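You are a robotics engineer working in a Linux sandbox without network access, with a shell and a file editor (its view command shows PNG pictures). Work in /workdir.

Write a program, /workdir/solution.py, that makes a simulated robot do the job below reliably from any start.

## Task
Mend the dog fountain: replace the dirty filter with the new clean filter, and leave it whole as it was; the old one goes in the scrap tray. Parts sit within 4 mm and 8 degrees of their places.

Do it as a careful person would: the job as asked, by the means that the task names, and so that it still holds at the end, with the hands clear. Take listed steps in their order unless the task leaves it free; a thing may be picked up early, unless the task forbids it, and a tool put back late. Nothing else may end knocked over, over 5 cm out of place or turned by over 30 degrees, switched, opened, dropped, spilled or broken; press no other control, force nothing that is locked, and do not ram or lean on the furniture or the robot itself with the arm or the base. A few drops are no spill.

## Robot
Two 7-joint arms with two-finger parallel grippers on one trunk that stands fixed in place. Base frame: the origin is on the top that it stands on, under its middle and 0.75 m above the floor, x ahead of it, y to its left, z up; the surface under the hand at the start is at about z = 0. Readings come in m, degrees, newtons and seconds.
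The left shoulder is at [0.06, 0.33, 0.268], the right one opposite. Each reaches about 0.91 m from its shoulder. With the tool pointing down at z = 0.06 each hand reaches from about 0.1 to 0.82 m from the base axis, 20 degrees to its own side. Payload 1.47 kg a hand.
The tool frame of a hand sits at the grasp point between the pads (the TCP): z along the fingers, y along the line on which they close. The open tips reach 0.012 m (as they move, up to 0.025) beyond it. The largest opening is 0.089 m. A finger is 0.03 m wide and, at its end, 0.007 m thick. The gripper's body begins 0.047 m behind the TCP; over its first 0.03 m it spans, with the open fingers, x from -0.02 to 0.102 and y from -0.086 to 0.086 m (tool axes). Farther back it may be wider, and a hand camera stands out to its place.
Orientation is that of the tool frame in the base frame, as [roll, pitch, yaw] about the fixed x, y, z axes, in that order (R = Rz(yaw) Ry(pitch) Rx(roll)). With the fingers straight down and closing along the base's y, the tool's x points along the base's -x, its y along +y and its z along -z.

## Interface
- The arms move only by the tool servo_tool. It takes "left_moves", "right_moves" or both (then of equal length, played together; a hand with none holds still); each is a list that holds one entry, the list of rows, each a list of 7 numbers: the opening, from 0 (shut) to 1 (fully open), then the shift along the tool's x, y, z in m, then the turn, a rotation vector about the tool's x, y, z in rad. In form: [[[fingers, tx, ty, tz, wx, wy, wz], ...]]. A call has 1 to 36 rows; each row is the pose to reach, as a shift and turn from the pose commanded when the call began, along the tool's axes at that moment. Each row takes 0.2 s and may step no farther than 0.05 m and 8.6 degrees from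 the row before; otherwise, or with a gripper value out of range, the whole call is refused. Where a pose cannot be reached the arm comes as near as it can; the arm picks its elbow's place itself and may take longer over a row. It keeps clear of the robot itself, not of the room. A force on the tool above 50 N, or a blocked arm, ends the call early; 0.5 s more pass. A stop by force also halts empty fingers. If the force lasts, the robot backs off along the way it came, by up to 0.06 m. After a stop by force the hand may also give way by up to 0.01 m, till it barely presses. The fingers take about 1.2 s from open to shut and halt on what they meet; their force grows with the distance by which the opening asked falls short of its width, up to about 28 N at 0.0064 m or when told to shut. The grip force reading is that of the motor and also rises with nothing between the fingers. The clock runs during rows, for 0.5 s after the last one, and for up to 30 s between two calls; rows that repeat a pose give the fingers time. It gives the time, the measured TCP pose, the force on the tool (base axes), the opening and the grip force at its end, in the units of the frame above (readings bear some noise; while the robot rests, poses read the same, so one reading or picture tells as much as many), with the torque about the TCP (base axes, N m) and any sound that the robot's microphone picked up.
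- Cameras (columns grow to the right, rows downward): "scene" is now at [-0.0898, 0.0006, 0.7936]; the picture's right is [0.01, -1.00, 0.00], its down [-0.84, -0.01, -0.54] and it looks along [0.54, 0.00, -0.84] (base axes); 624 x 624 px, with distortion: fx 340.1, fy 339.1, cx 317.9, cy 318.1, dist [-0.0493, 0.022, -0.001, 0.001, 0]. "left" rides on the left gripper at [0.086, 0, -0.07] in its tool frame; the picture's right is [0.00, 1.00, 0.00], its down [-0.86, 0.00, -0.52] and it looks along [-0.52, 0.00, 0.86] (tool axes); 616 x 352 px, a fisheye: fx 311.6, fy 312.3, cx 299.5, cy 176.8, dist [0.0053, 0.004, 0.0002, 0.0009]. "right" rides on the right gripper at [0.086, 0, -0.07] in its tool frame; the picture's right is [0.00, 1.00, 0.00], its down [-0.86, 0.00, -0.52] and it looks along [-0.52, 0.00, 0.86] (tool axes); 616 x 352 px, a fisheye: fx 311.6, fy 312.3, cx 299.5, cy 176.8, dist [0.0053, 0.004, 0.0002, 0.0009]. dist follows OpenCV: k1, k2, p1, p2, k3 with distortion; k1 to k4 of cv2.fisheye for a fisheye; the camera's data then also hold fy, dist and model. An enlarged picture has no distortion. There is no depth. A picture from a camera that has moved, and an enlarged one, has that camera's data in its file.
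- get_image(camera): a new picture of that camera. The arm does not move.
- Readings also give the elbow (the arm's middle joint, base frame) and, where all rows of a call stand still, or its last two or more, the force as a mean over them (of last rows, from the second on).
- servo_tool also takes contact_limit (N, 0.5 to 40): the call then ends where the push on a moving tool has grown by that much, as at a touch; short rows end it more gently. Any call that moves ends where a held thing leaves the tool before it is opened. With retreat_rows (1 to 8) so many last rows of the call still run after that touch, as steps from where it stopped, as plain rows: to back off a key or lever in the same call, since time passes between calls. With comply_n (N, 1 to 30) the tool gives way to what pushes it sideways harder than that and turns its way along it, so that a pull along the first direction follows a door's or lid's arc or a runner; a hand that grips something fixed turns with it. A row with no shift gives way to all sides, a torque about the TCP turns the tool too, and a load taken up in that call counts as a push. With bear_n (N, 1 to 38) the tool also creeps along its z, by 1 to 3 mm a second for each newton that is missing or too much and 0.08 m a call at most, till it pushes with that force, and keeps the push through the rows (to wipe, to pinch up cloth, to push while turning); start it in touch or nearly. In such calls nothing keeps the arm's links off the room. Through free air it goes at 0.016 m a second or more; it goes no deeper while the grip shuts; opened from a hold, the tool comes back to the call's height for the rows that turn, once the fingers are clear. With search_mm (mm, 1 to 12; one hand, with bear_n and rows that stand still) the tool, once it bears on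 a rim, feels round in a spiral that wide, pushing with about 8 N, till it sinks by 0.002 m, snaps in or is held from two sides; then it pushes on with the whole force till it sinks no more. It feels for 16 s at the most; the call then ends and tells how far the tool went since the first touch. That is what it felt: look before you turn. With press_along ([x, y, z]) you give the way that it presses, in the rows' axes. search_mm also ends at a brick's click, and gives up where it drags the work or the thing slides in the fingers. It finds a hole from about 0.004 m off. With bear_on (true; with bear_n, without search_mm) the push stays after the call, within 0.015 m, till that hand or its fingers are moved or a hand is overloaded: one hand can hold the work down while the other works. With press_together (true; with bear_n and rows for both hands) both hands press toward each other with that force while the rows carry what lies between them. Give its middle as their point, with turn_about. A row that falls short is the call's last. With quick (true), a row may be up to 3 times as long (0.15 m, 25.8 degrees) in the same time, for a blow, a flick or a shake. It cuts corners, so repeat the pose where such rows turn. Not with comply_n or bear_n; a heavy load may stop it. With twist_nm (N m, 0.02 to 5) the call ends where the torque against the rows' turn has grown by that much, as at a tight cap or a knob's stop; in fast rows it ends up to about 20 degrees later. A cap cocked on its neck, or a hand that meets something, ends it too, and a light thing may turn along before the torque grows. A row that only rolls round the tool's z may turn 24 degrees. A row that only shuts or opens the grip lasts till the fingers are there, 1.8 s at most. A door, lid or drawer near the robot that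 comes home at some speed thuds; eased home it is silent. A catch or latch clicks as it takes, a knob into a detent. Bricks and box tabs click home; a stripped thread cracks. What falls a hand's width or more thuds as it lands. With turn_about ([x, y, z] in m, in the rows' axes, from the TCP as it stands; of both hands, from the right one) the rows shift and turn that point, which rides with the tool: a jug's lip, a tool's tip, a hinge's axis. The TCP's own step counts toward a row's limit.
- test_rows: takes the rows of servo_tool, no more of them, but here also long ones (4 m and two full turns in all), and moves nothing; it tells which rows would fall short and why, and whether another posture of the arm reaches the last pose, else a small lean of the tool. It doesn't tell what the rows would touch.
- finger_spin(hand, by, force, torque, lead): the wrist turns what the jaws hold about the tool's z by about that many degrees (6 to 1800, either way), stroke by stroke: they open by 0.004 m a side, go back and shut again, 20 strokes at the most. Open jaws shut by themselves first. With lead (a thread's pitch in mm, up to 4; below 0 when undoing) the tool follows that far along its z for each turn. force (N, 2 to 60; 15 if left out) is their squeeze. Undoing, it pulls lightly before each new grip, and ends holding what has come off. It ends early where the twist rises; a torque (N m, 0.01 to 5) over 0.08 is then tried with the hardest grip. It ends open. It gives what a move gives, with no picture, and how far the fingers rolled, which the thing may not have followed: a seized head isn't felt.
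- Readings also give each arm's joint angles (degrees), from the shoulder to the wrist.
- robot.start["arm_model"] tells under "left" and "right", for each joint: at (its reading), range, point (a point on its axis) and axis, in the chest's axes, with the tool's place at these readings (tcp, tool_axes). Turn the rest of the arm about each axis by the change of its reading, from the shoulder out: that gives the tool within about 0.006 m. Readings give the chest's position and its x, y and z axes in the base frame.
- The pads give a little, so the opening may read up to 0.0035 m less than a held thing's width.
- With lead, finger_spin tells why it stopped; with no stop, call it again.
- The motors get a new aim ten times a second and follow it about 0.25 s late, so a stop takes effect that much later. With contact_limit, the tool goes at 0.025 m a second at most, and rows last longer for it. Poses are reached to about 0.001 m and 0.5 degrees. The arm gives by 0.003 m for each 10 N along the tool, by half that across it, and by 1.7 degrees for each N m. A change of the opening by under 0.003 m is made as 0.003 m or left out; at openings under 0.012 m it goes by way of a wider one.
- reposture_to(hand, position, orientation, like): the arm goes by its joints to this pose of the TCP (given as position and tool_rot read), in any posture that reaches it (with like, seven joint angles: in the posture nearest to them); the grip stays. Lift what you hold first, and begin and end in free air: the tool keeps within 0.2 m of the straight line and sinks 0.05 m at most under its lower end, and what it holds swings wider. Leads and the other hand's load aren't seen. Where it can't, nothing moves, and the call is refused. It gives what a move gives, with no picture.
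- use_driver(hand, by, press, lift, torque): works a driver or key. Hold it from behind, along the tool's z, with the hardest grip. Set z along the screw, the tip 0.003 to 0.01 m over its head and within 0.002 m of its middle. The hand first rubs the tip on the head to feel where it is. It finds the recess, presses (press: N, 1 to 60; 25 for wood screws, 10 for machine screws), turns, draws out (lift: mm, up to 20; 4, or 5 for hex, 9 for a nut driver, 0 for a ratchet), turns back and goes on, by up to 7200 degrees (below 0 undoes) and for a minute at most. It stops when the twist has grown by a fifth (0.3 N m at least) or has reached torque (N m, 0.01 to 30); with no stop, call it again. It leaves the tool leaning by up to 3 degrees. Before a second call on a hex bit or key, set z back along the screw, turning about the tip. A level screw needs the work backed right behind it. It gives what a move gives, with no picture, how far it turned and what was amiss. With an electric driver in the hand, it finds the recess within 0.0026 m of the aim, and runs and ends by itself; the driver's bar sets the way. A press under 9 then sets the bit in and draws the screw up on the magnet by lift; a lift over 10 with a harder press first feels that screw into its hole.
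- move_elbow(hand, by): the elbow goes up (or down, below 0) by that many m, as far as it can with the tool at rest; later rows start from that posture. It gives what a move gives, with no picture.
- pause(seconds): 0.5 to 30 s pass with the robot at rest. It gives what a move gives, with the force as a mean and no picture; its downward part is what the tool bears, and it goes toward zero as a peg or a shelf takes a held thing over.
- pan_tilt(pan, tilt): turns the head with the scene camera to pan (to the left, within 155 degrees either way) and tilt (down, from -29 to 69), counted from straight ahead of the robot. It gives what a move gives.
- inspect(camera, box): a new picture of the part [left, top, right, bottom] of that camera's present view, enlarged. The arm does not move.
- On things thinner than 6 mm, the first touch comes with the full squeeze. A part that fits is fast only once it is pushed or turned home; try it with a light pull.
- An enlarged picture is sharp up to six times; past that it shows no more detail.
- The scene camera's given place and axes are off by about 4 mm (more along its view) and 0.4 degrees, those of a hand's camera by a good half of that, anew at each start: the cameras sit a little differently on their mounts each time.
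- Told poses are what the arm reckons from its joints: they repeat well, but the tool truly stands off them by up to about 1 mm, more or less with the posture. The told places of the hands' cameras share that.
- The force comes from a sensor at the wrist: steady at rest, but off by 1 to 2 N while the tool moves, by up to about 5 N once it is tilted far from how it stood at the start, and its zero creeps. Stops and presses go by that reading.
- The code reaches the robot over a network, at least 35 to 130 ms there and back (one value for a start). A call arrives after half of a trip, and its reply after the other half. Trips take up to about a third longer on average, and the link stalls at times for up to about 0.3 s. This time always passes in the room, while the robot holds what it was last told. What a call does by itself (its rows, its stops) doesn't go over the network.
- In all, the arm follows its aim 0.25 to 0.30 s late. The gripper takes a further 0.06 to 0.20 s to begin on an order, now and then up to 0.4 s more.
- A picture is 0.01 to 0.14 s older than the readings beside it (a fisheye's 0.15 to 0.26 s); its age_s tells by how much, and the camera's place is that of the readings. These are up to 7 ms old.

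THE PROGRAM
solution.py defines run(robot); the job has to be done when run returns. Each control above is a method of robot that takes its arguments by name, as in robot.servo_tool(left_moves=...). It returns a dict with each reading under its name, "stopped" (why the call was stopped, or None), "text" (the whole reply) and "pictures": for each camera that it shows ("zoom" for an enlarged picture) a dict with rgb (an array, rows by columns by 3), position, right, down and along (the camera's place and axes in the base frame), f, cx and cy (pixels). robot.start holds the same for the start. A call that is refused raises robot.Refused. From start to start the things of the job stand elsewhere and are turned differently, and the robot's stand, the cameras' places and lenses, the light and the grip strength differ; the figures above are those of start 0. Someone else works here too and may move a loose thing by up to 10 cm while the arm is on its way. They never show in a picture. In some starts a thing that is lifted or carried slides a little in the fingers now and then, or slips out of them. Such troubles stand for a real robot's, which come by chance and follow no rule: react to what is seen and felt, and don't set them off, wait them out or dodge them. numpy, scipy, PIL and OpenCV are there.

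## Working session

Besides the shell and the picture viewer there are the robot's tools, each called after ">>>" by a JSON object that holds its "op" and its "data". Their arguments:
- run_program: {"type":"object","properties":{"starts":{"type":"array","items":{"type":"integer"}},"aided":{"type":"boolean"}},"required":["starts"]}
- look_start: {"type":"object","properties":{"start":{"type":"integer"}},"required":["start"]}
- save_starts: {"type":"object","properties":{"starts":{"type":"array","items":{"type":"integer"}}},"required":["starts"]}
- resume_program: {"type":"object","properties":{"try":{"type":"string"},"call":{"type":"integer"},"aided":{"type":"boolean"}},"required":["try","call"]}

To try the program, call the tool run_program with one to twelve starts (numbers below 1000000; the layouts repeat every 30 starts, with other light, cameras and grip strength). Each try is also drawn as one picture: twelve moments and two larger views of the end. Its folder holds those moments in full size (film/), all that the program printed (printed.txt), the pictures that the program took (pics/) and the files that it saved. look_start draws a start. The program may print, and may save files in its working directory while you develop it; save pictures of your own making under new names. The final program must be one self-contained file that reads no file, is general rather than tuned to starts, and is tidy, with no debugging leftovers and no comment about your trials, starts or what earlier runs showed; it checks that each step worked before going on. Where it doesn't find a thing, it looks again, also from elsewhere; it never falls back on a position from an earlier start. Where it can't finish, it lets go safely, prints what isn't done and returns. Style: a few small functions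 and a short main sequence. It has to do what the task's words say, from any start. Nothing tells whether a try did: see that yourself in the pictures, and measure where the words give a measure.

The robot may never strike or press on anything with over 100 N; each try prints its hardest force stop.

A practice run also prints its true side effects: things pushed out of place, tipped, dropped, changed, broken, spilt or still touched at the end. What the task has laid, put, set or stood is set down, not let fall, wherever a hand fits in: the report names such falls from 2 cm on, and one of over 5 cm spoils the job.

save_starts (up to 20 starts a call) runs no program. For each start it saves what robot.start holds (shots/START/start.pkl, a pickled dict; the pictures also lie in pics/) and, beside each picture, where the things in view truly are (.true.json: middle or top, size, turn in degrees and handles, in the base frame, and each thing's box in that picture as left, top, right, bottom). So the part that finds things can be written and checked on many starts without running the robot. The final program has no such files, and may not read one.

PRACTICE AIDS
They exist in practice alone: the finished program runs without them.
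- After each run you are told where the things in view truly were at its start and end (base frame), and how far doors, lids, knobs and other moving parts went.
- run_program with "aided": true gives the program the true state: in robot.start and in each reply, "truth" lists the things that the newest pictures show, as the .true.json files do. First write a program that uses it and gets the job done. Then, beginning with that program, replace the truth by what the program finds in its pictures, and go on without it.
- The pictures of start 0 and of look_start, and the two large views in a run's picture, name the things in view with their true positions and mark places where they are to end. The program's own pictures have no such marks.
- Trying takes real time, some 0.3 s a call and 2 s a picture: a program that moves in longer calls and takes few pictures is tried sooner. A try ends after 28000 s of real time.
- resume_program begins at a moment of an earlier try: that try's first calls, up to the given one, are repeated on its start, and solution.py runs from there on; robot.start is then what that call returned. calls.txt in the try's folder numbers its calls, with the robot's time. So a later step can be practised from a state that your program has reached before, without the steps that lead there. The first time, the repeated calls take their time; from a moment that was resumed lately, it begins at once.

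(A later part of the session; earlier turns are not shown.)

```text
truly, at the start (base frame, m): clean filter middle [0.363, 0.373, 0.019], turned 158.0 degrees; drinking dish middle [0.336, 0.0, 0.114], turned -90.0 degrees; spout tube middle [0.336, 0.0, 0.144], turned -90.0 degrees; spout head middle [0.336, 0.0, 0.166], turned -90.0 degrees; fountain scrap top [0.436, -0.36, 0.01], turned -90.0 degrees; dog fountain middle [0.336, 0.0, 0.077], turned -90.0 degrees; grey work board middle [0.366, 0.0, 0.003], turned -90.0 degrees
truly, at the end (base frame, m): clean filter middle [0.336, 0.001, 0.069], turned 158.0 degrees; hair strainer middle [0.336, 0.001, 0.092], turned -90.0 degrees; drinking dish middle [0.262, -0.209, 0.016], turned -90.0 degrees; spout tube middle [0.219, 0.175, 0.026], turned -90.0 degrees; spout head middle [0.219, 0.175, 0.048], turned -90.0 degrees; dirty filter middle [0.436, -0.359, 0.023], turned -90.0 degrees; fountain scrap top [0.436, -0.36, 0.01], turned -90.0 degrees; dog fountain middle [0.336, 0.0, 0.077], turned -90.0 degrees; scrap tray middle [0.436, -0.36, 0.019], turned -90.0 degrees; grey work board middle [0.366, 0.0, 0.003], turned -90.0 degrees
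79.6, 0.1, 179.8] F [-0.3, 0.4, 0.5] w 0.0319 gf 27.9  
168.0 r [0.4666, -0.1631, 0.0661] [179.6, 0.1, 179.8] F [-0.2, 0.7, -0.2] w 0.0319 gf 27.6  
   held hair strainer hair strainer ([0.467, -0.163, 0.046], -90.0, 0, [0.036, 0.056]) rel [  0.   0. -20.]
169.4 r [0.4656, -0.1641, 0.1951] [179.5, 0.1, 179.8] F [-0.2, 0.6, -0.2] w 0.0319 gf 27.7  
171.2 r [0.3369, -0.0003, 0.1958] [179.6, 0.1, 179.7] F [-0.2, 0.5, -0.1] w 0.0319 gf 27.9  
   held hair strainer hair strainer ([0.337, -0.001, 0.168], -90.0, 0, [0.158, 0.178]) rel [ -0.   0. -19.]
173.3 r [0.336, -0.0002, 0.1827] [179.6, 0.1, 179.8] F [-0.1, 0.6, -0.2] w 0.0319 gf 28.2  
177.9 r [0.3362, 0.0005, 0.112] [179.6, 0.1, 179.8] F [-0.1, 0.3, 0.9] w 0.0319 gf 27.9 stopped in row 19 (right hand): the force on the tool changed by as mu 
   foot at 0.0817 seat 0.082
   fitted hair strainer hair strainer ([0.336, 0.001, 0.092], -90.0, 0, [0.082, 0.102]) rel [  -0.    1. -108.]
   above drinking dish drinking dish ([0.262, -0.209, 0.016], -90.0, 0, [0.006, 0.026]) rel [  1.   2. -91.]
   close drinking dish drinking dish ([0.262, -0.209, 0.016], -90.0, 0, [0.006, 0.026]) rel [ -0.   1. -51.]
187.6 r [0.2624, -0.2097, 0.0659] [179.8, -0.1, 179.8] F [-0.2, 0.6, 0.1] w 0.0521 gf 0.2  ["right hand out of reach, approached as far as the arm can: row 1 (row 1: the arm would meet the robot's body; short by 0.009 m and 0.0 degrees)"]
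189.3 r [0.2625, -0.2097, 0.0659] [179.8, -0.1, 179.8] F [-0.1, 0.5, 0.1] w 0.0 gf 21.0  
190.5 r [0.2622, -0.21, 0.0958] [179.8, 0.0, 179.8] F [-0.3, 0.6, 0.2] w 0.0 gf 20.9  
   held drinking dish drinking dish ([0.262, -0.209, 0.016], -90.0, 0, [0.006, 0.026]) rel [ -0.   1. -80.]
LOST drinking dish
[('clean filter', [0.336, 0.001, 0.069], 0), ('hair strainer', [0.336, 0.001, 0.092], 0), ('drinking dish', [0.262, -0.209, 0.016], 0), ('spout tube', [0.219, 0.175, 0.026], 0), ('spout head', [0.219, 0.175, 0.048], 0), ('dirty filter', [0.436, -0.359, 0.023], 0)]
[('clean filter', [0.336, 0.001, 0.069], 0), ('hair strainer', [0.336, 0.001, 0.092], 0), ('drinking dish', [0.262, -0.209, 0.016], 0), ('spout tube', [0.219, 0.175, 0.026], 0), ('spout head', [0.219, 0.175, 0.048], 0), ('dirty filter', [0.436, -0.359, 0.023], 0)]
[('clean filter', [0.336, 0.001, 0.069], 0), ('hair strainer', [0.336, 0.001, 0.092], 0), ('drinking dish', [0.262, -0.209, 0.016], 0), ('spout tube', [0.219, 0.175, 0.026], 0), ('spout head', [0.219, 0.175, 0.048], 0), ('dirty filter', [0.436, -0.359, 0.023], 0)]

start 6: the program ran to its end; ended at 230 s after 190 calls; force stops 0; side effects: none; picture: runs/012_start6/film.png
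truly, at the start (base frame, m): clean filter middle [0.373, 0.256, 0.019], turned -88.0 degrees; drinking dish middle [0.336, 0.0, 0.114], turned -90.0 degrees; spout tube middle [0.336, 0.0, 0.144], turned -90.0 degrees; spout head middle [0.336, 0.0, 0.166], turned -90.0 degrees; fountain scrap top [0.436, -0.36, 0.01], turned -90.0 degrees; dog fountain middle [0.336, 0.0, 0.077], turned -90.0 degrees; grey work board middle [0.366, 0.0, 0.003], turned -90.0 degrees
truly, at the end (base frame, m): clean filter middle [0.335, 0.001, 0.069], turned -89.0 degrees; hair strainer middle [0.335, 0.003, 0.092], turned -88.0 degrees; drinking dish middle [0.261, -0.21, 0.016], turned -88.0 degrees; spout tube middle [0.476, 0.159, 0.026], turned -89.0 degrees; spout head middle [0.221, 0.173, 0.018], turned -90.0 degrees; dirty filter middle [0.436, -0.358, 0.023], turned -88.0 degrees; fountain scrap top [0.436, -0.36, 0.01], turned -90.0 degrees; dog fountain middle [0.335, 0.002, 0.077], turned -88.0 degrees; scrap tray middle [0.436, -0.36, 0.019], turned -90.0 degrees; grey work board middle [0.366, 0.0, 0.003], turned -90.0 degrees

205.2 r [0.4667, -0.1663, 0.0671] [179.7, 0.0, 179.9] F [-0.1, -0.4, -0.7] w 0.032 gf 27.6  
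   held hair strainer hair strainer ([0.467, -0.166, 0.046], -88.0, 1, [0.035, 0.057]) rel [  0.   0. -21.]
206.6 r [0.4668, -0.1667, 0.1972] [180.0, -0.3, 179.8] F [-0.2, -0.2, -0.4] w 0.032 gf 28.2  
208.6 r [0.3355, 0.0004, 0.1966] [180.0, -0.2, 179.8] F [-0.1, -0.3, -0.5] w 0.032 gf 28.2  
   held hair strainer hair strainer ([0.335, 0.001, 0.166], -88.0, 1, [0.155, 0.177]) rel [ -0.   0. -21.]
   SLID hair strainer [ 0.0014 -0.0004  0.0007]
210.8 r [0.3355, 0.0017, 0.185] [180.0, -0.2, 179.8] F [-0.2, -0.3, -0.3] w 0.032 gf 27.8  
215.4 r [0.3355, 0.002, 0.1128] [180.0, -0.2, 179.8] F [-0.1, -0.2, 0.4] w 0.032 gf 27.9 stopped in row 19 (right hand): the force on the tool changed by as mu 
   foot at 0.0808 seat 0.082
   fitted hair strainer hair strainer ([0.335, 0.003, 0.092], -88.0, 0, [0.082, 0.102]) rel [   0.    1. -108.]
   above drinking dish drinking dish ([0.261, -0.21, 0.016], -88.0, 0, [0.006, 0.026]) rel [ -0.   0. -91.]
   close drinking dish drinking dish ([0.261, -0.21, 0.016], -88.0, 0, [0.006, 0.026]) rel [ -1.  -0. -51.]
225.5 r [0.2615, -0.2098, 0.0623] [-179.9, 0.1, -179.8] F [-0.3, -0.2, -0.2] w 0.0521 gf 0.0  ["right hand out of reach, approached as far as the arm can: row 1 (row 1: the arm would meet the robot's body; short by 0.005 m and 0.0 degrees)"]
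227.1 r [0.2614, -0.2098, 0.0622] [-179.9, 0.1, -179.8] F [-0.2, -0.2, -0.2] w 0.0 gf 21.2  
228.3 r [0.2608, -0.2101, 0.0925] [-179.9, 0.2, -179.8] F [-0.2, -0.1, -0.5] w 0.0 gf 21.5  
   held drinking dish drinking dish ([0.261, -0.21, 0.016], -88.0, 0, [0.006, 0.026]) rel [  0.   0. -76.]
LOST drinking dish
[('clean filter', [0.335, 0.001, 0.069], 0), ('hair strainer', [0.335, 0.003, 0.092], 0), ('drinking dish', [0.261, -0.21, 0.016], 0), ('spout tube', [0.476, 0.159, 0.026], 0), ('spout head', [0.221, 0.173, 0.018], 0), ('dirty filter', [0.436, -0.358, 0.023], 0)]
[('clean filter', [0.335, 0.001, 0.069], 0), ('hair strainer', [0.335, 0.003, 0.092], 0), ('drinking dish', [0.261, -0.21, 0.016], 0), ('spout tube', [0.476, 0.159, 0.026], 0), ('spout head', [0.221, 0.173, 0.018], 0), ('dirty filter', [0.436, -0.358, 0.023], 0)]
[('clean filter', [0.335, 0.001, 0.069], 0), ('hair strainer', [0.335, 0.003, 0.092], 0), ('drinking dish', [0.261, -0.21, 0.016], 0), ('spout tube', [0.476, 0.159, 0.026], 0), ('spout head', [0.221, 0.173, 0.018], 0), ('dirty filter', [0.436, -0.358, 0.023], 0)]

start 7: the program ran to its end; ended at 233 s after 184 calls; force stops 0; side effects: none; picture: runs/012_start7/film.png
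truly, at the start (base frame, m): clean filter middle [0.448, 0.33, 0.019], turned -56.0 degrees; drinking dish middle [0.336, 0.0, 0.114], turned -90.0 degrees; spout tube middle [0.336, 0.0, 0.144], turned -90.0 degrees; spout head middle [0.336, 0.0, 0.166], turned -90.0 degrees; fountain scrap top [0.436, -0.36, 0.01], turned -90.0 degrees; dog fountain middle [0.336, 0.0, 0.077], turned -90.0 degrees; grey work board middle [0.366, 0.0, 0.003], turned -90.0 degrees; scrap tray middle [0.436, -0.36, 0.019], turned -90.0 degrees
truly, at the end (base frame, m): clean filter middle [0.336, -0.001, 0.069], turned -56.0 degrees; hair strainer middle [0.337, 0.0, 0.092], turned -90.0 degrees; drinking dish middle [0.262, -0.209, 0.016], turned -90.0 degrees; spout tube middle [0.336, 0.208, 0.026], turned -90.0 degrees; spout head middle [0.22, 0.173, 0.018], turned -90.0 degrees; dirty filter middle [0.437, -0.36, 0.023], turned -87.0 degrees; fountain scrap top [0.436, -0.36, 0.01], turned -90.0 degrees; dog fountain middle [0.336, 0.0, 0.077], turned -90.0 degrees; scrap tray middle [0.436, -0.36, 0.019], turned -90.0 degrees; grey work board middle [0.366, 0.0, 0.003], turned -90.0 degrees
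 r [0.4672, -0.1652, 0.0362] [179.8, 0.1, 179.9] F [0.0, 0.0, 1.1] w 0.032 gf 28.4  
207.8 r [0.4666, -0.1649, 0.066] [179.8, 0.1, 179.9] F [0.1, -0.2, 0.4] w 0.032 gf 27.8  
   held hair strainer hair strainer ([0.466, -0.165, 0.046], -90.0, 0, [0.036, 0.056]) rel [ -1.  -0. -20.]
209.3 r [0.4662, -0.1661, 0.1949] [179.8, 0.1, 179.9] F [0.1, -0.2, 0.4] w 0.032 gf 28.3  
211.4 r [0.3383, 0.0011, 0.1962] [179.8, 0.1, 179.8] F [0.2, -0.5, 0.3] w 0.032 gf 27.9  
   held hair strainer hair strainer ([0.337, 0.0, 0.166], -90.0, 0, [0.156, 0.176]) rel [  0.   0. -20.]
213.6 r [0.3371, -0.0001, 0.1828] [179.8, 0.1, 179.9] F [0.1, -0.1, 0.3] w 0.032 gf 27.9  
218.2 r [0.3369, 0.0004, 0.1118] [179.8, 0.1, 179.9] F [0.1, -0.5, 1.3] w 0.032 gf 27.7 stopped in row 19 (right hand): the force on the tool changed by as mu 
   foot at 0.0815 seat 0.082
   fitted hair strainer hair strainer ([0.337, 0.0, 0.092], -90.0, 0, [0.082, 0.102]) rel [   1.   -0. -108.]
   above drinking dish drinking dish ([0.262, -0.209, 0.016], -90.0, 0, [0.006, 0.026]) rel [  2.   2. -92.]
   close drinking dish drinking dish ([0.262, -0.209, 0.016], -90.0, 0, [0.006, 0.026]) rel [  0.   1. -52.]
228.4 r [0.2615, -0.21, 0.0653] [179.9, 0.1, 179.9] F [0.0, -0.2, 0.6] w 0.052 gf 0.0  ["right hand out of reach, approached as far as the arm can: row 1 (row 1: the arm would meet the robot's body; short by 0.008 m and 0.0 degrees)"]
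230.1 r [0.2615, -0.21, 0.0653] [179.8, 0.1, 179.9] F [0.0, -0.2, 0.6] w 0.0 gf 23.4  
231.3 r [0.262, -0.2092, 0.0956] [179.8, 0.2, 179.9] F [0.0, -0.5, 0.5] w 0.0 gf 22.1  
   held drinking dish drinking dish ([0.262, -0.209, 0.016], -90.0, 0, [0.006, 0.026]) rel [  0.   0. -80.]
LOST drinking dish
[('clean filter', [0.336, -0.001, 0.069], 0), ('hair strainer', [0.337, 0.0, 0.092], 0), ('drinking dish', [0.262, -0.209, 0.016], 0), ('spout tube', [0.336, 0.208, 0.026], 0), ('spout head', [0.22, 0.173, 0.018], 0), ('dirty filter', [0.437, -0.36, 0.023], 0)]
[('clean filter', [0.336, -0.001, 0.069], 0), ('hair strainer', [0.337, 0.0, 0.092], 0), ('drinking dish', [0.262, -0.209, 0.016], 0), ('spout tube', [0.336, 0.208, 0.026], 0), ('spout head', [0.22, 0.173, 0.018], 0), ('dirty filter', [0.437, -0.36, 0.023], 0)]
[('clean filter', [0.336, -0.001, 0.069], 0), ('hair strainer', [0.337, 0.0, 0.092], 0), ('drinking dish', [0.262, -0.209, 0.016], 0), ('spout tube', [0.336, 0.208, 0.026], 0), ('spout head', [0.22, 0.173, 0.018], 0), ('dirty filter', [0.437, -0.36, 0.023], 0)]

start 8: the program ran to its end; ended at 194 s after 156 calls; force stops 0; side effects: none; picture: runs/012_start8/film.png
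truly, at the start (base frame, m): clean filter middle [0.333, 0.383, 0.019], turned -22.0 degrees; drinking dish middle [0.336, 0.0, 0.114], turned -90.0 degrees; spout tube middle [0.336, 0.0, 0.144], turned -90.0 degrees; spout head middle [0.336, 0.0, 0.166], turned -90.0 degrees; fountain scrap top [0.436, -0.36, 0.01], turned -90.0 degrees; dog fountain middle [0.336, 0.0, 0.077], turned -90.0 degrees; grey work board middle [0.366, 0.0, 0.003], turned -90.0 degrees; scrap tray middle [0.436, -0.36, 0.019], turned -90.0 degrees
truly, at the end (base frame, m): clean filter middle [0.337, 0.0, 0.069], turned -22.0 degrees; hair strainer middle [0.336, -0.001, 0.092], turned -90.0 degrees; drinking dish middle [0.261, -0.211, 0.016], turned -90.0 degrees; spout tube middle [0.221, 0.174, 0.026], turned -90.0 degrees; spout head middle [0.221, 0.174, 0.048], turned -90.0 degrees; dirty filter middle [0.435, -0.359, 0.023], turned -90.0 degrees; fountain scrap top [0.436, -0.36, 0.01], turned -90.0 degrees; dog fountain middle [0.336, 0.0, 0.077], turned -90.0 degrees; scrap tray middle [0.436, -0.36, 0.019], turned -90.0 degrees; grey work board middle [0.366, 0.0, 0.003], turned -90.0 degrees
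.0] F [-0.4, -0.2, -0.1] w 0.032 gf 28.0  
169.2 r [0.4665, -0.1654, 0.0659] [180.0, 0.0, 179.9] F [-0.1, -0.2, -0.6] w 0.032 gf 28.0  
   held hair strainer hair strainer ([0.466, -0.165, 0.046], -90.0, 0, [0.036, 0.056]) rel [ -1.   0. -20.]
170.7 r [0.4659, -0.1659, 0.1943] [180.0, 0.0, -180.0] F [0.0, -0.1, -0.9] w 0.032 gf 27.7  
172.7 r [0.3363, -0.0014, 0.1954] [179.7, 0.1, -180.0] F [-0.1, -0.4, -0.8] w 0.032 gf 27.7  
   held hair strainer hair strainer ([0.336, -0.001, 0.166], -90.0, 0, [0.156, 0.177]) rel [ -1.   0. -20.]
174.8 r [0.3363, -0.0016, 0.1828] [179.7, 0.1, -180.0] F [-0.1, -0.2, -0.6] w 0.032 gf 28.0  
179.4 r [0.3367, -0.0004, 0.1117] [179.7, 0.1, -179.9] F [0.5, 0.5, 0.5] w 0.032 gf 27.3 stopped in row 19 (right hand): the force on the tool changed by as mu 
   foot at 0.0814 seat 0.082
   fitted hair strainer hair strainer ([0.336, -0.001, 0.092], -90.0, 0, [0.082, 0.102]) rel [  -1.   -0. -108.]
   above drinking dish drinking dish ([0.261, -0.211, 0.016], -90.0, 0, [0.006, 0.026]) rel [  1.   0. -91.]
   close drinking dish drinking dish ([0.261, -0.211, 0.016], -90.0, 0, [0.006, 0.026]) rel [  0.   1. -52.]
189.5 r [0.2606, -0.2114, 0.0664] [180.0, -0.1, -179.9] F [-0.3, -0.2, -0.2] w 0.0521 gf 0.0  ["right hand out of reach, approached as far as the arm can: row 1 (row 1: the arm would meet the robot's body; short by 0.009 m and 0.0 degrees)"]
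191.1 r [0.2617, -0.2115, 0.0663] [180.0, -0.1, -179.9] F [-0.1, -0.1, -0.4] w 0.0 gf 22.3  
192.3 r [0.2611, -0.2115, 0.0973] [179.9, 0.0, -179.9] F [-0.3, -0.1, -0.5] w 0.0 gf 22.9  
   held drinking dish drinking dish ([0.261, -0.211, 0.016], -90.0, 0, [0.006, 0.026]) rel [ -0.   1. -81.]
LOST drinking dish
[('clean filter', [0.337, 0.0, 0.069], 0), ('hair strainer', [0.336, -0.001, 0.092], 0), ('drinking dish', [0.261, -0.211, 0.016], 0), ('spout tube', [0.221, 0.174, 0.026], 0), ('spout head', [0.221, 0.174, 0.048], 0), ('dirty filter', [0.435, -0.359, 0.023], 0)]
[('clean filter', [0.337, 0.0, 0.069], 0), ('hair strainer', [0.336, -0.001, 0.092], 0), ('drinking dish', [0.261, -0.211, 0.016], 0), ('spout tube', [0.221, 0.174, 0.026], 0), ('spout head', [0.221, 0.174, 0.048], 0), ('dirty filter', [0.435, -0.359, 0.023], 0)]
[('clean filter', [0.337, 0.0, 0.069], 0), ('hair strainer', [0.336, -0.001, 0.092], 0), ('drinking dish', [0.261, -0.211, 0.016], 0), ('spout tube', [0.221, 0.174, 0.026], 0), ('spout head', [0.221, 0.174, 0.048], 0), ('dirty filter', [0.435, -0.359, 0.023], 0)]

start 9: the program ran to its end; ended at 236 s after 186 calls; force stops 0; side effects: none; picture: runs/012_start9/film.png
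truly, at the start (base frame, m): clean filter middle [0.415, 0.353, 0.019], turned 69.0 degrees; drinking dish middle [0.336, 0.05, 0.114], turned -90.0 degrees; spout tube middle [0.336, 0.05, 0.144], turned -90.0 degrees; spout head middle [0.336, 0.05, 0.166], turned -90.0 degrees; fountain scrap top [0.436, -0.31, 0.01], turned -90.0 degrees; dog fountain middle [0.336, 0.05, 0.077], turned -90.0 degrees; grey work board middle [0.366, 0.05, 0.003], turned -90.0 degrees; scrap tray middle [0.436, -0.31, 0.019], turned -90.0 degrees
truly, at the end (base frame, m): drinking dish middle [0.336, 0.049, 0.114], turned -90.0 degrees; spout tube middle [0.337, 0.05, 0.144], turned -90.0 degrees; spout head middle [0.337, 0.05, 0.166], turned -90.0 degrees; dirty filter middle [0.437, -0.308, 0.023], turned -90.0 degrees; fountain scrap top [0.436, -0.31, 0.01], turned -90.0 degrees; scrap tray middle [0.436, -0.31, 0.019], turned -90.0 degrees; dog fountain middle [0.337, 0.05, 0.077], turned -90.0 degrees; grey work board middle [0.366, 0.05, 0.003], turned -90.0 degrees; dog fountain leaflet middle [0.706, -0.309, 0.133], turned -89.0 degrees
 -0.1592, 0.0371] [-179.9, 0.1, -179.7] F [-0.1, 0.7, 0.5] w 0.032 gf 28.1  
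193.2 r [0.262, -0.1598, 0.0675] [-179.9, 0.1, -179.7] F [0.0, 0.3, -1.6] w 0.032 gf 27.8  
   held drinking dish drinking dish ([0.262, -0.16, 0.047], -90.0, 0, [0.037, 0.057]) rel [  0.  -0. -21.]
194.7 r [0.263, -0.1597, 0.1956] [-179.9, 0.1, -179.7] F [0.2, 0.1, -1.8] w 0.032 gf 27.5  
196.7 r [0.336, 0.0513, 0.1952] [-179.9, 0.1, -179.7] F [0.1, 0.2, -1.3] w 0.032 gf 28.2  
   held drinking dish drinking dish ([0.336, 0.051, 0.165], -90.0, 0, [0.155, 0.175]) rel [  0.   0. -21.]
   SLID drinking dish [ 0.     -0.0013  0.0012]
198.8 r [0.336, 0.0494, 0.1841] [-179.9, 0.1, -179.7] F [0.1, 0.2, -1.4] w 0.032 gf 27.4  
202.3 r [0.3364, 0.0499, 0.1353] [-179.9, 0.1, -179.7] F [0.6, 1.0, -1.8] w 0.032 gf 28.0 stopped in row 13 (right hand): the force on the tool changed by as mu 
   foot at 0.1038 seat 0.104
   fitted drinking dish drinking dish ([0.336, 0.049, 0.114], -90.0, 0, [0.104, 0.124]) rel [  0.   0. -86.]
   above spout head spout head ([0.267, 0.245, 0.048], -90.0, 0, [0.036, 0.059]) rel [  1.  -1. -89.]
   close spout head spout head ([0.267, 0.245, 0.048], -90.0, 0, [0.036, 0.059]) rel [ -0.  -1. -48.]
216.2 l [0.2664, 0.2453, 0.0665] [-179.9, -0.1, -180.0] F [-0.1, 0.3, 0.3] w 0.0499 gf 27.4  
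217.5 l [0.2669, 0.2454, 0.0965] [-179.9, -0.1, -180.0] F [-0.1, 0.4, -0.2] w 0.0499 gf 28.0  
   held spout head spout head ([0.267, 0.246, 0.078], -90.0, 0, [0.066, 0.089]) rel [  0.   1. -19.]
219.0 l [0.2673, 0.2452, 0.2262] [-180.0, -0.2, -180.0] F [-0.1, 0.4, -0.2] w 0.0499 gf 27.5  
220.8 l [0.3368, 0.0491, 0.2258] [-180.0, -0.1, -180.0] F [-0.1, 0.1, -0.2] w 0.0499 gf 27.4  
   held spout head spout head ([0.336, 0.05, 0.198], -90.0, 0, [0.186, 0.209]) rel [  0.   0. -18.]
223.0 l [0.3361, 0.0497, 0.2141] [-180.0, -0.2, -180.0] F [-0.1, 0.2, 0.0] w 0.0499 gf 27.4  
225.3 l [0.3365, 0.0497, 0.1862] [-180.0, -0.2, -180.0] F [-0.2, 0.6, 1.0] w 0.0499 gf 27.4 stopped in row 8 (left hand): the force on the tool changed by as much 
   foot at 0.1254 seat 0.124
228.6 l [0.3368, 0.0498, 0.1845] [179.8, -0.2, 180.0] F [-8.0, 9.8, 24.2] w 0.0499 gf 27.7  ['heard: snap']
230.2 l [0.3367, 0.05, 0.1845] [-180.0, -0.2, -180.0] F [-1.0, 0.9, 2.4] w 0.0499 gf 27.6  
   foot at 0.1237 seat 0.124
   fitted spout head spout head ([0.337, 0.05, 0.166], -90.0, 0, [0.154, 0.177]) rel [  1.   0. -78.]
236.3 l [0.3064, 0.3796, 0.2701] [-180.0, -0.2, -180.0] F [-0.1, 0.3, 0.0] w 0.0699 gf 0.0

start 10: the program ran to its end; ended at 225 s after 184 calls; force stops 0; side effects: none; picture: runs/012_start10/film.png
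truly, at the start (base frame, m): clean filter middle [0.343, 0.361, 0.019], turned 125.0 degrees; drinking dish middle [0.336, 0.1, 0.114], turned -90.0 degrees; spout tube middle [0.336, 0.1, 0.144], turned -90.0 degrees; spout head middle [0.336, 0.1, 0.166], turned -90.0 degrees; fountain scrap top [0.436, -0.26, 0.01], turned -90.0 degrees; dog fountain middle [0.336, 0.1, 0.077], turned -90.0 degrees; grey work board middle [0.366, 0.1, 0.003], turned -90.0 degrees; scrap tray middle [0.436, -0.26, 0.019], turned -90.0 degrees; yellow t-shirt middle [0.692, 0.091, 0.032], its own corners (two of the hem, then the upper outer ends) [[0.771, 0.095, 0.001], [0.699, 0.087, 0.001], [0.643, 0.189, 0.001], [0.747, 0.014, 0.001]], the middle of its top edge [0.608, 0.113, 0.005], 21% lying open; dog fountain leaflet middle [0.739, -0.255, 0.133], turned -88.0 degrees
truly, at the end (base frame, m): drinking dish middle [0.336, 0.1, 0.114], turned -90.0 degrees; spout tube middle [0.336, 0.1, 0.144], turned -90.0 degrees; spout head middle [0.336, 0.1, 0.166], turned -90.0 degrees; dirty filter middle [0.435, -0.261, 0.023], turned -90.0 degrees; fountain scrap top [0.436, -0.26, 0.01], turned -90.0 degrees; scrap tray middle [0.436, -0.26, 0.019], turned -90.0 degrees; dog fountain middle [0.336, 0.1, 0.077], turned -90.0 degrees; grey work board middle [0.366, 0.1, 0.003], turned -90.0 degrees
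, -0.11, 0.016], -90.0, 0, [0.006, 0.026]) rel [ -0.  -0. -51.]
181.8 r [0.2608, -0.1096, 0.037] [179.9, 0.0, -179.8] F [0.1, -0.4, 0.5] w 0.0321 gf 28.0  
183.0 r [0.2608, -0.1098, 0.0675] [179.8, 0.0, -179.9] F [-0.1, 0.0, -1.3] w 0.0321 gf 27.8  
   held drinking dish drinking dish ([0.261, -0.11, 0.047], -90.0, 0, [0.037, 0.057]) rel [  0.  -0. -21.]
184.4 r [0.2608, -0.1099, 0.195] [179.8, 0.0, -179.8] F [-0.1, 0.2, -1.2] w 0.0321 gf 28.0  
186.3 r [0.3358, 0.1001, 0.1947] [179.8, 0.0, -179.8] F [-0.4, -0.3, -1.3] w 0.0321 gf 28.0  
   held drinking dish drinking dish ([0.336, 0.099, 0.166], -90.0, 0, [0.155, 0.176]) rel [ -0.  -1. -20.]
188.3 r [0.3357, 0.0998, 0.1828] [179.8, 0.0, -179.9] F [-0.2, -0.1, -1.3] w 0.0321 gf 27.6  
191.8 r [0.3362, 0.1005, 0.1347] [179.8, 0.1, -179.9] F [0.0, 0.0, 0.6] w 0.0321 gf 28.2 stopped in row 13 (right hand): the force on the tool changed by as mu 
   foot at 0.1044 seat 0.104
   fitted drinking dish drinking dish ([0.336, 0.1, 0.114], -90.0, 0, [0.104, 0.124]) rel [ -0.   0. -86.]
   above spout head spout head ([0.456, 0.271, 0.048], -90.0, 0, [0.036, 0.059]) rel [  1.   0. -89.]
   close spout head spout head ([0.456, 0.271, 0.048], -90.0, 0, [0.036, 0.059]) rel [  1.  -1. -49.]
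205.6 l [0.4548, 0.2716, 0.0665] [179.8, -0.1, -179.8] F [0.7, 0.1, 0.5] w 0.05 gf 27.6  
206.7 l [0.4552, 0.2717, 0.0966] [179.9, -0.1, -179.7] F [0.7, 0.4, -0.3] w 0.05 gf 27.6  
   held spout head spout head ([0.457, 0.272, 0.078], -90.0, 0, [0.066, 0.089]) rel [  2.   0. -19.]
208.2 l [0.4552, 0.2714, 0.2262] [179.9, -0.1, -179.8] F [0.3, -0.1, 0.1] w 0.05 gf 27.7  
210.1 l [0.3354, 0.0986, 0.2252] [179.8, -0.1, -179.8] F [0.8, 0.4, 0.2] w 0.05 gf 27.0  
   held spout head spout head ([0.335, 0.1, 0.198], -90.0, 0, [0.187, 0.21]) rel [  2.   0. -19.]
212.1 l [0.3333, 0.0995, 0.2144] [179.8, -0.1, -179.8] F [0.5, 0.0, -0.2] w 0.05 gf 27.5  
214.5 l [0.334, 0.0995, 0.1864] [179.8, -0.1, -179.8] F [1.0, 0.4, 1.1] w 0.05 gf 27.3 stopped in row 8 (left hand): the force on the tool changed by as much 
   foot at 0.1256 seat 0.124
217.6 l [0.3352, 0.0995, 0.1848] [179.5, 0.0, -179.7] F [-4.8, 9.0, 23.5] w 0.05 gf 27.0  ['heard: snap']
219.2 l [0.335, 0.0998, 0.1849] [179.7, 0.1, -179.7] F [3.1, 0.7, 2.5] w 0.05 gf 27.2  
   foot at 0.1241 seat 0.124
   fitted spout head spout head ([0.336, 0.1, 0.166], -90.0, 0, [0.154, 0.178]) rel [  2.  -0. -78.]
225.3 l [0.3075, 0.4291, 0.2689] [179.7, 0.0, -179.7] F [0.2, 0.1, 0.1] w 0.0699 gf 0.1

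start 11: the program ran to its end; ended at 302 s after 243 calls; force stops 0; side effects: none; picture: runs/012_start11/film.png
truly, at the start (base frame, m): clean filter middle [0.417, 0.394, 0.019], turned -117.0 degrees; drinking dish middle [0.336, 0.0, 0.114], turned -90.0 degrees; spout tube middle [0.336, 0.0, 0.144], turned -90.0 degrees; spout head middle [0.336, 0.0, 0.166], turned -90.0 degrees; fountain scrap top [0.436, -0.36, 0.01], turned -90.0 degrees; dog fountain middle [0.336, 0.0, 0.077], turned -90.0 degrees; grey work board middle [0.366, 0.0, 0.003], turned -90.0 degrees
truly, at the end (base frame, m): drinking dish middle [0.335, 0.002, 0.114], turned -88.0 degrees; spout tube middle [0.335, 0.002, 0.146], turned -91.0 degrees; spout head middle [0.337, 0.002, 0.171], turned -92.0 degrees; dirty filter middle [0.439, -0.36, 0.023], turned -89.0 degrees; fountain scrap top [0.436, -0.36, 0.01], turned -90.0 degrees; scrap tray middle [0.436, -0.36, 0.019], turned -90.0 degrees; dog fountain middle [0.335, 0.002, 0.077], turned -89.0 degrees; grey work board middle [0.366, 0.0, 0.003], turned -90.0 degrees
 [0.3351, 0.0024, 0.1587] [179.7, 0.2, -180.0] F [-0.1, -0.6, 1.3] w 0.024 gf 27.5 stopped in row 6 (left hand): the force on the tool changed by as much 
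   foot at 0.1254 seat 0.124
267.1 l [0.3359, 0.0017, 0.1576] [179.8, 0.2, 179.9] F [-5.8, 6.6, 23.6] w 0.024 gf 28.0  
268.7 l [0.3352, 0.0025, 0.1587] [179.9, 0.3, 180.0] F [1.7, -3.1, 0.8] w 0.024 gf 28.0  
   foot at 0.1254 seat 0.124
   fitted spout tube spout tube ([0.335, 0.002, 0.146], -97.0, 0, [0.126, 0.166]) rel [ -0.  -1. -72.]
   above spout head spout head ([0.223, 0.175, 0.018], -90.0, 0, [0.006, 0.029]) rel [  2.  -1. -89.]
   close spout head spout head ([0.223, 0.175, 0.018], -90.0, 0, [0.006, 0.029]) rel [  0.  -1. -49.]
280.1 l [0.2228, 0.1755, 0.0371] [179.6, -0.1, -179.9] F [-0.5, -0.3, 0.6] w 0.0499 gf 27.5  
281.4 l [0.2224, 0.1755, 0.0669] [179.6, -0.1, -179.9] F [-0.2, 0.3, 0.5] w 0.0499 gf 27.0  
   held spout head spout head ([0.223, 0.176, 0.048], -90.0, 0, [0.036, 0.059]) rel [  1.   1. -19.]
282.9 l [0.2231, 0.175, 0.1961] [179.6, -0.2, -179.9] F [0.0, -0.1, 0.1] w 0.0499 gf 26.5  
284.8 l [0.3366, -0.0017, 0.211] [179.6, 0.0, -179.9] F [0.0, 0.1, 0.5] w 0.0499 gf 27.4  
   held spout head spout head ([0.336, -0.002, 0.182], -90.0, 0, [0.171, 0.194]) rel [ -1.  -0. -20.]
   SLID spout head [0.0007 0.0013 0.0007]
286.9 l [0.3362, 0.0015, 0.1997] [179.6, -0.1, -179.9] F [0.0, -0.1, 0.3] w 0.0499 gf 27.8  
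288.2 l [0.3365, 0.0014, 0.1963] [179.6, -0.1, -179.9] F [0.0, -0.1, 0.4] w 0.0499 gf 26.9 stopped in row 3 (left hand): the force on the tool changed by as much 
289.3 l [0.3367, 0.0018, 0.1961] [179.6, -0.1, -179.9] F [-0.1, -0.2, 0.2] w 0.0499 gf 27.8 stopped in row 3 (left hand): the force on the tool changed by as much 
290.4 l [0.3365, 0.0013, 0.196] [179.6, -0.1, -179.9] F [-0.4, 0.1, 0.9] w 0.0499 gf 27.9 stopped in row 3 (left hand): the force on the tool changed by as much 
291.6 l [0.3365, 0.0013, 0.1959] [179.6, -0.1, -179.9] F [-0.4, 0.0, 1.1] w 0.0499 gf 27.6 stopped in row 3 (left hand): the force on the tool changed by as much 
   foot at 0.1649 seat 0.138
294.8 l [0.3379, 0.0006, 0.1894] [179.6, 0.0, -179.8] F [-1.6, 7.3, 21.8] w 0.0499 gf 27.9  
296.4 l [0.3369, 0.0018, 0.1899] [179.8, 0.1, -179.9] F [1.9, -1.4, 0.7] w 0.0499 gf 27.1  
   foot at 0.1589 seat 0.138
   fitted spout head spout head ([0.337, 0.002, 0.171], -92.0, 12, [0.154, 0.188]) rel [  1.  -0. -78.]
301.7 l [0.3066, 0.3301, 0.2698] [180.0, 0.1, -179.9] F [-0.1, -0.3, 0.4] w 0.0701 gf 0.1

start 14: the program ran to its end; ended at 198 s after 155 calls; force stops 0; side effects: none; picture: runs/012_start14/film.png
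truly, at the start (base frame, m): clean filter middle [0.472, 0.271, 0.019], turned 12.0 degrees; drinking dish middle [0.336, -0.05, 0.114], turned -90.0 degrees; spout tube middle [0.336, -0.05, 0.144], turned -90.0 degrees; spout head middle [0.336, -0.05, 0.166], turned -90.0 degrees; fountain scrap top [0.436, -0.41, 0.01], turned -90.0 degrees; dog fountain middle [0.336, -0.05, 0.077], turned -90.0 degrees; grey work board middle [0.366, -0.05, 0.003], turned -90.0 degrees; scrap tray middle [0.436, -0.41, 0.019], turned -90.0 degrees
truly, at the end (base frame, m): clean filter middle [0.336, -0.05, 0.069], turned 12.0 degrees; hair strainer middle [0.336, -0.05, 0.092], turned -89.0 degrees; drinking dish middle [0.292, 0.182, 0.016], turned -92.0 degrees; spout tube middle [0.457, 0.12, 0.026], turned -90.0 degrees; spout head middle [0.457, 0.12, 0.048], turned -90.0 degrees; dirty filter middle [0.435, -0.41, 0.023], turned -90.0 degrees; fountain scrap top [0.436, -0.41, 0.01], turned -90.0 degrees; dog fountain middle [0.336, -0.05, 0.077], turned -90.0 degrees; grey work board middle [0.366, -0.05, 0.003], turned -90.0 degrees
57, 0.177]) rel [ -0.   0. -19.]
   SLID hair strainer [ 0.0003 -0.0012 -0.0009]
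179.2 r [0.3364, -0.0493, 0.1831] [-179.9, -0.1, -179.8] F [0.0, 0.0, 0.1] w 0.032 gf 28.2  
183.9 r [0.3368, -0.0497, 0.1117] [-179.9, -0.1, -179.8] F [0.1, -0.2, 0.7] w 0.032 gf 28.2 stopped in row 19 (right hand): the force on the tool changed by as mu 
   foot at 0.0823 seat 0.082
   fitted hair strainer hair strainer ([0.336, -0.05, 0.092], -89.0, 0, [0.082, 0.102]) rel [  -1.   -0. -108.]
191.1 r [0.2919, 0.1836, 0.1914] [174.2, 0.1, 178.9] F [-0.5, -26.7, 6.9] w 0.052 gf 0.0  ['right hand out of reach, approached as far as the arm can: row 1 (row 1: the arm would meet the other arm; short by 0.018 m and 0.0 degrees)']
   above drinking dish drinking dish ([0.292, 0.182, 0.016], -92.0, 0, [0.006, 0.026]) rel [   0.   -2. -175.]
192.2 r [0.2901, 0.1835, 0.1706] [176.1, 0.4, 179.6] F [-2.4, -16.3, 2.4] w 0.052 gf 0.0  ['right hand out of reach, approached as far as the arm can: row 2 (row 2: the arm would meet the other arm; short by 0.023 m and 0.0 degrees)']
   close drinking dish drinking dish ([0.292, 0.182, 0.016], -92.0, 0, [0.006, 0.026]) rel [   2.   -2. -155.]
193.3 r [0.2901, 0.1835, 0.1706] [176.1, 0.4, 179.6] F [-2.4, -16.4, 2.4] w 0.052 gf 0.0  ['right hand out of reach, approached as far as the arm can: row 1 (row 1: the arm would meet the other arm; short by 0.01 m and 0.0 degrees)']
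195.0 r [0.2902, 0.1833, 0.1706] [176.2, 0.5, 179.4] F [-1.9, -16.0, 2.1] w 0.0 gf 23.4  
196.2 r [0.2889, 0.1784, 0.1865] [178.2, -0.5, 179.2] F [-0.6, -15.8, -15.3] w 0.0 gf 22.7  
   held drinking dish drinking dish ([0.292, 0.182, 0.016], -92.0, 0, [0.006, 0.026]) rel [   3.    4. -170.]
LOST drinking dish
[('clean filter', [0.336, -0.05, 0.069], 0), ('hair strainer', [0.336, -0.05, 0.092], 0), ('drinking dish', [0.292, 0.182, 0.016], 0), ('spout tube', [0.457, 0.12, 0.026], 0), ('spout head', [0.457, 0.12, 0.048], 0), ('dirty filter', [0.435, -0.41, 0.023], 0)]
[('clean filter', [0.336, -0.05, 0.069], 0), ('hair strainer', [0.336, -0.05, 0.092], 0), ('drinking dish', [0.292, 0.182, 0.016], 0), ('spout tube', [0.457, 0.12, 0.026], 0), ('spout head', [0.457, 0.12, 0.048], 0), ('dirty filter', [0.435, -0.41, 0.023], 0)]
[('clean filter', [0.336, -0.05, 0.069], 0), ('hair strainer', [0.336, -0.05, 0.092], 0), ('drinking dish', [0.292, 0.182, 0.016], 0), ('spout tube', [0.457, 0.12, 0.026], 0), ('spout head', [0.457, 0.12, 0.048], 0), ('dirty filter', [0.435, -0.41, 0.023], 0)]

start 18: the program ran to its end; ended at 295 s after 238 calls; force stops 0; side effects: none; picture: runs/012_start18/film.png
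truly, at the start (base frame, m): clean filter middle [0.339, 0.406, 0.019], turned -11.0 degrees; drinking dish middle [0.336, 0.1, 0.114], turned -90.0 degrees; spout tube middle [0.336, 0.1, 0.144], turned -90.0 degrees; spout head middle [0.336, 0.1, 0.166], turned -90.0 degrees; fountain scrap top [0.436, -0.26, 0.01], turned -90.0 degrees; dog fountain middle [0.336, 0.1, 0.077], turned -90.0 degrees; grey work board middle [0.366, 0.1, 0.003], turned -90.0 degrees
truly, at the end (base frame, m): drinking dish middle [0.337, 0.101, 0.114], turned -89.0 degrees; spout tube middle [0.337, 0.101, 0.144], turned -90.0 degrees; spout head middle [0.336, 0.1, 0.175], turned -90.0 degrees; dirty filter middle [0.437, -0.259, 0.023], turned -90.0 degrees; fountain scrap top [0.436, -0.26, 0.01], turned -90.0 degrees; scrap tray middle [0.436, -0.26, 0.019], turned -90.0 degrees; dog fountain middle [0.337, 0.101, 0.077], turned -90.0 degrees; grey work board middle [0.366, 0.1, 0.003], turned -90.0 degrees
 on the tool changed by as much 
255.5 l [0.3359, 0.1001, 0.1592] [179.9, -0.2, -179.9] F [-0.4, -0.7, 1.0] w 0.024 gf 27.9 stopped in row 7 (left hand): the force on the tool changed by as much 
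   foot at 0.1259 seat 0.124
258.7 l [0.3358, 0.1001, 0.1576] [-180.0, -0.3, 180.0] F [-9.6, 5.3, 24.0] w 0.024 gf 27.7  ['heard: snap']
260.3 l [0.3357, 0.1002, 0.1576] [-179.9, -0.2, -179.9] F [0.6, -3.4, 2.0] w 0.024 gf 27.5  
   foot at 0.1243 seat 0.124
   fitted spout tube spout tube ([0.336, 0.101, 0.144], -90.0, 0, [0.124, 0.164]) rel [ -0.   0. -72.]
   above spout head spout head ([0.421, 0.29, 0.018], -90.0, 0, [0.006, 0.029]) rel [  1.   0. -88.]
   close spout head spout head ([0.421, 0.29, 0.018], -90.0, 0, [0.006, 0.029]) rel [  0.   0. -48.]
271.9 l [0.4206, 0.2903, 0.0363] [179.7, 0.0, -179.9] F [0.9, -0.7, 0.4] w 0.0501 gf 27.5  
273.2 l [0.4206, 0.2903, 0.066] [179.7, 0.0, 180.0] F [0.8, -0.6, -0.4] w 0.0501 gf 27.1  
   held spout head spout head ([0.422, 0.291, 0.048], -90.0, 0, [0.036, 0.059]) rel [  1.   1. -18.]
274.7 l [0.4208, 0.2887, 0.1953] [179.6, 0.1, -180.0] F [0.9, -0.6, -0.1] w 0.0501 gf 27.4  
277.2 l [0.3351, 0.1007, 0.2109] [179.7, 0.0, -180.0] F [0.6, -0.7, -0.3] w 0.0501 gf 26.7  
   held spout head spout head ([0.336, 0.098, 0.183], -90.0, 0, [0.172, 0.195]) rel [  1.   0. -19.]
280.1 l [0.3349, 0.0987, 0.1987] [179.7, 0.0, -180.0] F [0.4, -0.6, -0.2] w 0.0501 gf 28.0  
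281.4 l [0.3349, 0.0995, 0.1938] [179.6, 0.0, 180.0] F [0.5, -0.3, 0.0] w 0.0501 gf 27.6 stopped in row 4 (left hand): the force on the tool changed by as much 
282.5 l [0.335, 0.0995, 0.1938] [179.7, 0.0, 180.0] F [0.2, -0.5, 0.1] w 0.0501 gf 27.4 stopped in row 2 (left hand): the force on the tool changed by as much 
283.6 l [0.335, 0.0995, 0.1938] [179.7, 0.0, 180.0] F [0.5, -0.5, 0.1] w 0.0501 gf 27.1 stopped in row 3 (left hand): the force on the tool changed by as much 
284.8 l [0.3352, 0.0995, 0.1938] [179.6, 0.0, -180.0] F [0.7, -0.6, 0.4] w 0.0501 gf 26.8 stopped in row 3 (left hand): the force on the tool changed by as much 
   foot at 0.1635 seat 0.138
288.0 l [0.3355, 0.0991, 0.1936] [179.3, 0.1, -179.8] F [-5.4, 8.2, 23.9] w 0.0501 gf 28.1  
289.6 l [0.3348, 0.0992, 0.194] [179.6, 0.1, -180.0] F [1.3, -0.5, 0.3] w 0.0501 gf 27.6  
   foot at 0.1637 seat 0.138
   fitted spout head spout head ([0.336, 0.1, 0.175], -90.0, 1, [0.163, 0.187]) rel [  2.   1. -79.]
295.3 l [0.3051, 0.4309, 0.269] [179.7, 0.2, -179.9] F [0.7, -1.0, 0.1] w 0.0699 gf 0.0
```

```bash
cd /workdir; for i in 1 2 3 5 6 7 8 9 10 11 14 18; do echo "== $i: $(grep -h 'PULL\|MOVED\|thud' runs/012_start$i/printed.txt | cut -c1-110 | tr '\n' ' ')"; python3 - <<EOF
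import pickle,numpy as np
L=pickle.load(open('runs/012_start$i/log.pkl','rb'))
out=[];prev=None
for e in L:
    if e['tag'].startswith('held'):
        n=e['tag'][5:]; t=e['truth'].get(n)
        if not t: continue
        rel=np.round((np.array(t['centre'])-e['tool'])*1000).astype(int)
        if prev!=n: out.append('| '+n.split()[-1][:5])
        out.append('%d,%d,%d/%d/%d'%(*rel,t['tilt'],t['yaw'])); prev=n
    else: prev=None
print(' '.join(out))
EOF
done; grep -h 'out of reach' runs/012_start*/printed.txt | grep -v "^1[89].*r \|^22" | cut -c1-230 | head
```

```text
== 1:    PULL [3, 5, 0] True 
| head 0,0,-20/0/-90 0,0,-20/0/-90 0,0,-19/0/-90 | dish 1,0,-21/0/-90 0,-1,-20/0/-90 | strai 1,0,-20/0/-90 1,0,-20/0/-95 | filte -7,0,-30/0/-90 -7,1,-29/0/-90 | filte -6,0,-30/0/-54 -7,0,-30/0/-54 | strai 0,0,-21/0/-95 0,0,-20/0/-95 | dish 0,0,-78/0/-90
== 2:    PULL [3, 6, 6, 8, 0] True 
| head 1,0,-20/0/-90 -1,0,-20/0/-90 0,1,-20/0/-90 | dish 0,0,-21/0/-90 -1,0,-21/0/-90 | strai -1,0,-20/0/-90 0,1,-20/0/-90 | filte -8,0,-28/0/-90 -9,0,-28/0/-90 | filte -7,0,-29/0/125 -7,0,-29/0/125 | strai 0,0,-20/0/-90 1,0,-20/0/-90 | dish 0,1,-22/0/-90 1,0,-22/0/-90 | head 2,0,-19/1/-90 1,0,-19/1/-90
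== 3:    PULL [0, 3, 6, 8, 11, 1] True 
| head -1,0,-20/0/-90 -1,0,-20/0/-90 0,0,-20/0/-90 | dish -1,1,-22/0/-90 -1,1,-21/0/-90 | strai 1,1,-20/0/-90 1,2,-20/0/-90 | filte -7,1,-28/0/-90 -7,1,-30/0/-90 | filte -8,-1,-29/0/-34 -8,0,-30/0/-34 | strai -1,1,-21/0/-90 -1,1,-21/0/-90 | dish 0,0,-29/0/-90 -1,0,-29/0/-90 | head 1,0,-20/0/-90 1,-1,-18/0/-90
== 5:    PULL [0, 2, 5, 8, 10, 0] True 
| head 0,-1,-20/0/-90 -1,0,-20/1/-90 0,0,-20/1/-90 | dish -1,0,-22/0/-90 -1,0,-22/0/-90 | strai 0,0,-21/0/-90 0,1,-21/0/-90 | filte -6,1,-28/0/-90 -6,0,-29/0/-90 | filte -7,0,-29/0/158 -7,1,-29/0/158 | strai 0,0,-20/0/-90 0,0,-19/0/-90 | dish 0,1,-80/0/-90
== 6:    PULL [3, 5, 8, 8, 10, 12, 13, 15, 16, 17, 0] True    PULL [2, 5, 8, 10, 12, 14, 14, 3] True 
| head 0,0,-20/0/-90 0,0,-20/0/-90 0,0,-19/0/-90 | tube 0,0,-12/0/-89 0,1,-12/0/-89 | dish 1,0,-22/0/-88 0,0,-22/0/-88 | strai 1,0,-21/0/-88 0,0,-21/0/-88 | filte -7,0,-29/0/-88 -8,0,-28/0/-88 | filte -7,0,-29/0/-88 -7,0,-29/0/-88 | strai 0,0,-21/1/-88 0,0,-21/1/-88 | dish 0,0,-76/0/-88
== 7:    PULL [0, 3, 6, 8, 11, 13, 15, 15, 15, 15, 0] True    PULL [3, 6, 8, 11, 0] True 
| head 1,0,-21/0/-90 1,0,-20/0/-90 0,0,-21/0/-90 | tube 1,0,-14/0/-90 0,0,-13/0/-90 | dish -1,0,-21/0/-90 -1,0,-22/0/-90 | strai 1,0,-22/0/-90 0,-1,-21/0/-90 | filte -8,0,-30/0/-90 -7,0,-29/1/-87 | filte -6,0,-29/0/-56 -5,0,-29/0/-56 | strai -1,0,-20/0/-90 0,0,-20/0/-90 | dish 0,0,-80/0/-90
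== 8:    PULL [2, 5, 7, 9, 11, 0] True 
| head 1,1,-20/0/-90 1,1,-20/0/-90 1,1,-20/0/-90 | dish 0,0,-22/0/-90 0,0,-21/0/-90 | strai 0,0,-21/0/-90 0,0,-21/0/-90 | filte -8,-1,-28/0/-90 -8,0,-29/0/-90 | filte -7,0,-28/0/-22 -7,0,-29/0/-22 | strai -1,0,-20/0/-90 -1,0,-20/0/-90 | dish 0,1,-81/0/-90
== 9:    PULL [2, 6, 9, 0] True    MOVED clean filter [0.415 0.353 0.006] [0.459 0.304 0.006] 
| head 0,0,-19/1/-90 0,0,-19/1/-90 1,0,-19/1/-90 | dish -1,0,-21/0/-90 -1,0,-20/0/-90 | strai 0,0,-20/0/-90 1,0,-20/0/-90 | filte -7,0,-28/0/-90 -6,0,-29/0/-90 | filte -8,-1,-29/0/70 -7,0,-28/0/70 | strai 0,0,-20/0/-90 0,0,-20/0/-90 | dish 0,0,-21/0/-90 0,0,-21/0/-90 | head 0,1,-19/0/-90 0,0,-18/0/-90
== 10:    PULL [0, 2, 6, 8, 10, 0] True 
| head 0,0,-21/0/-90 0,0,-21/0/-90 0,0,-20/0/-90 | dish 0,0,-21/0/-90 0,0,-22/0/-90 | strai 0,0,-20/0/-90 1,0,-20/0/-90 | filte -7,0,-30/0/-90 -7,0,-29/0/-90 | filte -8,0,-29/0/125 -7,0,-30/0/125 | strai 0,0,-20/0/-90 1,0,-20/0/-90 | dish 0,0,-21/0/-90 0,-1,-20/0/-90 | head 2,0,-19/0/-90 2,0,-19/0/-90
== 11:    PULL [2, 6, 8, 10, 10, 12, 12, 12, 15, 15, 0] True    PULL [0, 0, 2, 5, 8, 10, 12, 15, 18, 18, 4] True 
| head 1,0,-20/0/-90 1,0,-20/0/-90 1,0,-20/0/-90 | tube 0,0,-13/1/-91 0,0,-13/1/-91 | dish -1,1,-22/0/-88 0,1,-21/0/-88 | strai 0,1,-21/0/-89 0,2,-21/0/-89 | filte -8,1,-29/0/-89 -6,0,-28/0/-89 | filte -7,0,-28/0/-117 -8,0,-29/0/-116 | strai 1,1,-21/0/-89 -1,0,-20/0/-89 | dish 1,0,-29/0/-88 0,1,-28/0/-88 | tube -1,0,-14/0/-91 -1,0,-13/0/-91 | head 1,1,-19/0/-90 -1,0,-20/0/-90
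== 14:    PULL [2, 5, 7, 10, 0] True 79.5 r [0.2933, 0.1766, 0.1965] [175.1, -0.8, 178.2] F [-0.1, -1.8, -2.7] w 0.052 gf 0.1  ['heard: thud'] 
| head 0,-1,-19/0/-90 0,1,-20/0/-90 0,0,-19/0/-90 | dish -1,0,-21/1/-90 -1,2,-22/5/-92 | strai 1,-1,-20/0/-90 0,0,-20/0/-90 | filte -6,0,-30/0/-90 -7,0,-29/0/-90 | filte -8,0,-29/0/12 -7,0,-29/0/12 | strai 0,-1,-20/0/-90 0,0,-19/0/-90 | dish 3,4,-170/0/-92
== 18:    PULL [0, 3, 6, 8, 11, 13, 13, 14, 14, 4] False    PULL [3, 6, 6, 9, 1] True 
| head 1,0,-21/0/-90 0,0,-21/0/-90 0,1,-20/0/-90 | tube 0,1,-14/0/-90 -1,0,-14/0/-90 | dish -1,-1,-21/0/-89 -1,0,-21/0/-89 | strai 1,-1,-21/0/-90 0,-1,-21/0/-90 | filte -6,-1,-29/0/-90 -7,-1,-29/0/-90 | filte -8,1,-29/1/-11 -7,1,-28/0/-11 | strai 0,-1,-21/0/-90 0,-1,-21/0/-90 | dish 1,-1,-22/0/-89 1,0,-21/0/-89 | tube 0,0,-14/0/-90 1,0,-14/0/-90 | head 1,1,-18/0/-90 1,0,-19/0/-90
76.5 r [0.2935, 0.178, 0.1985] [174.6, -0.8, 178.2] F [1.6, -30.4, -1.5] w 0.032 gf 27.8  ['right hand out of reach, approached as far as the arm can: row 1 (row 1: the arm would meet the other arm; short by 0.03 m and 0.0 degrees
```

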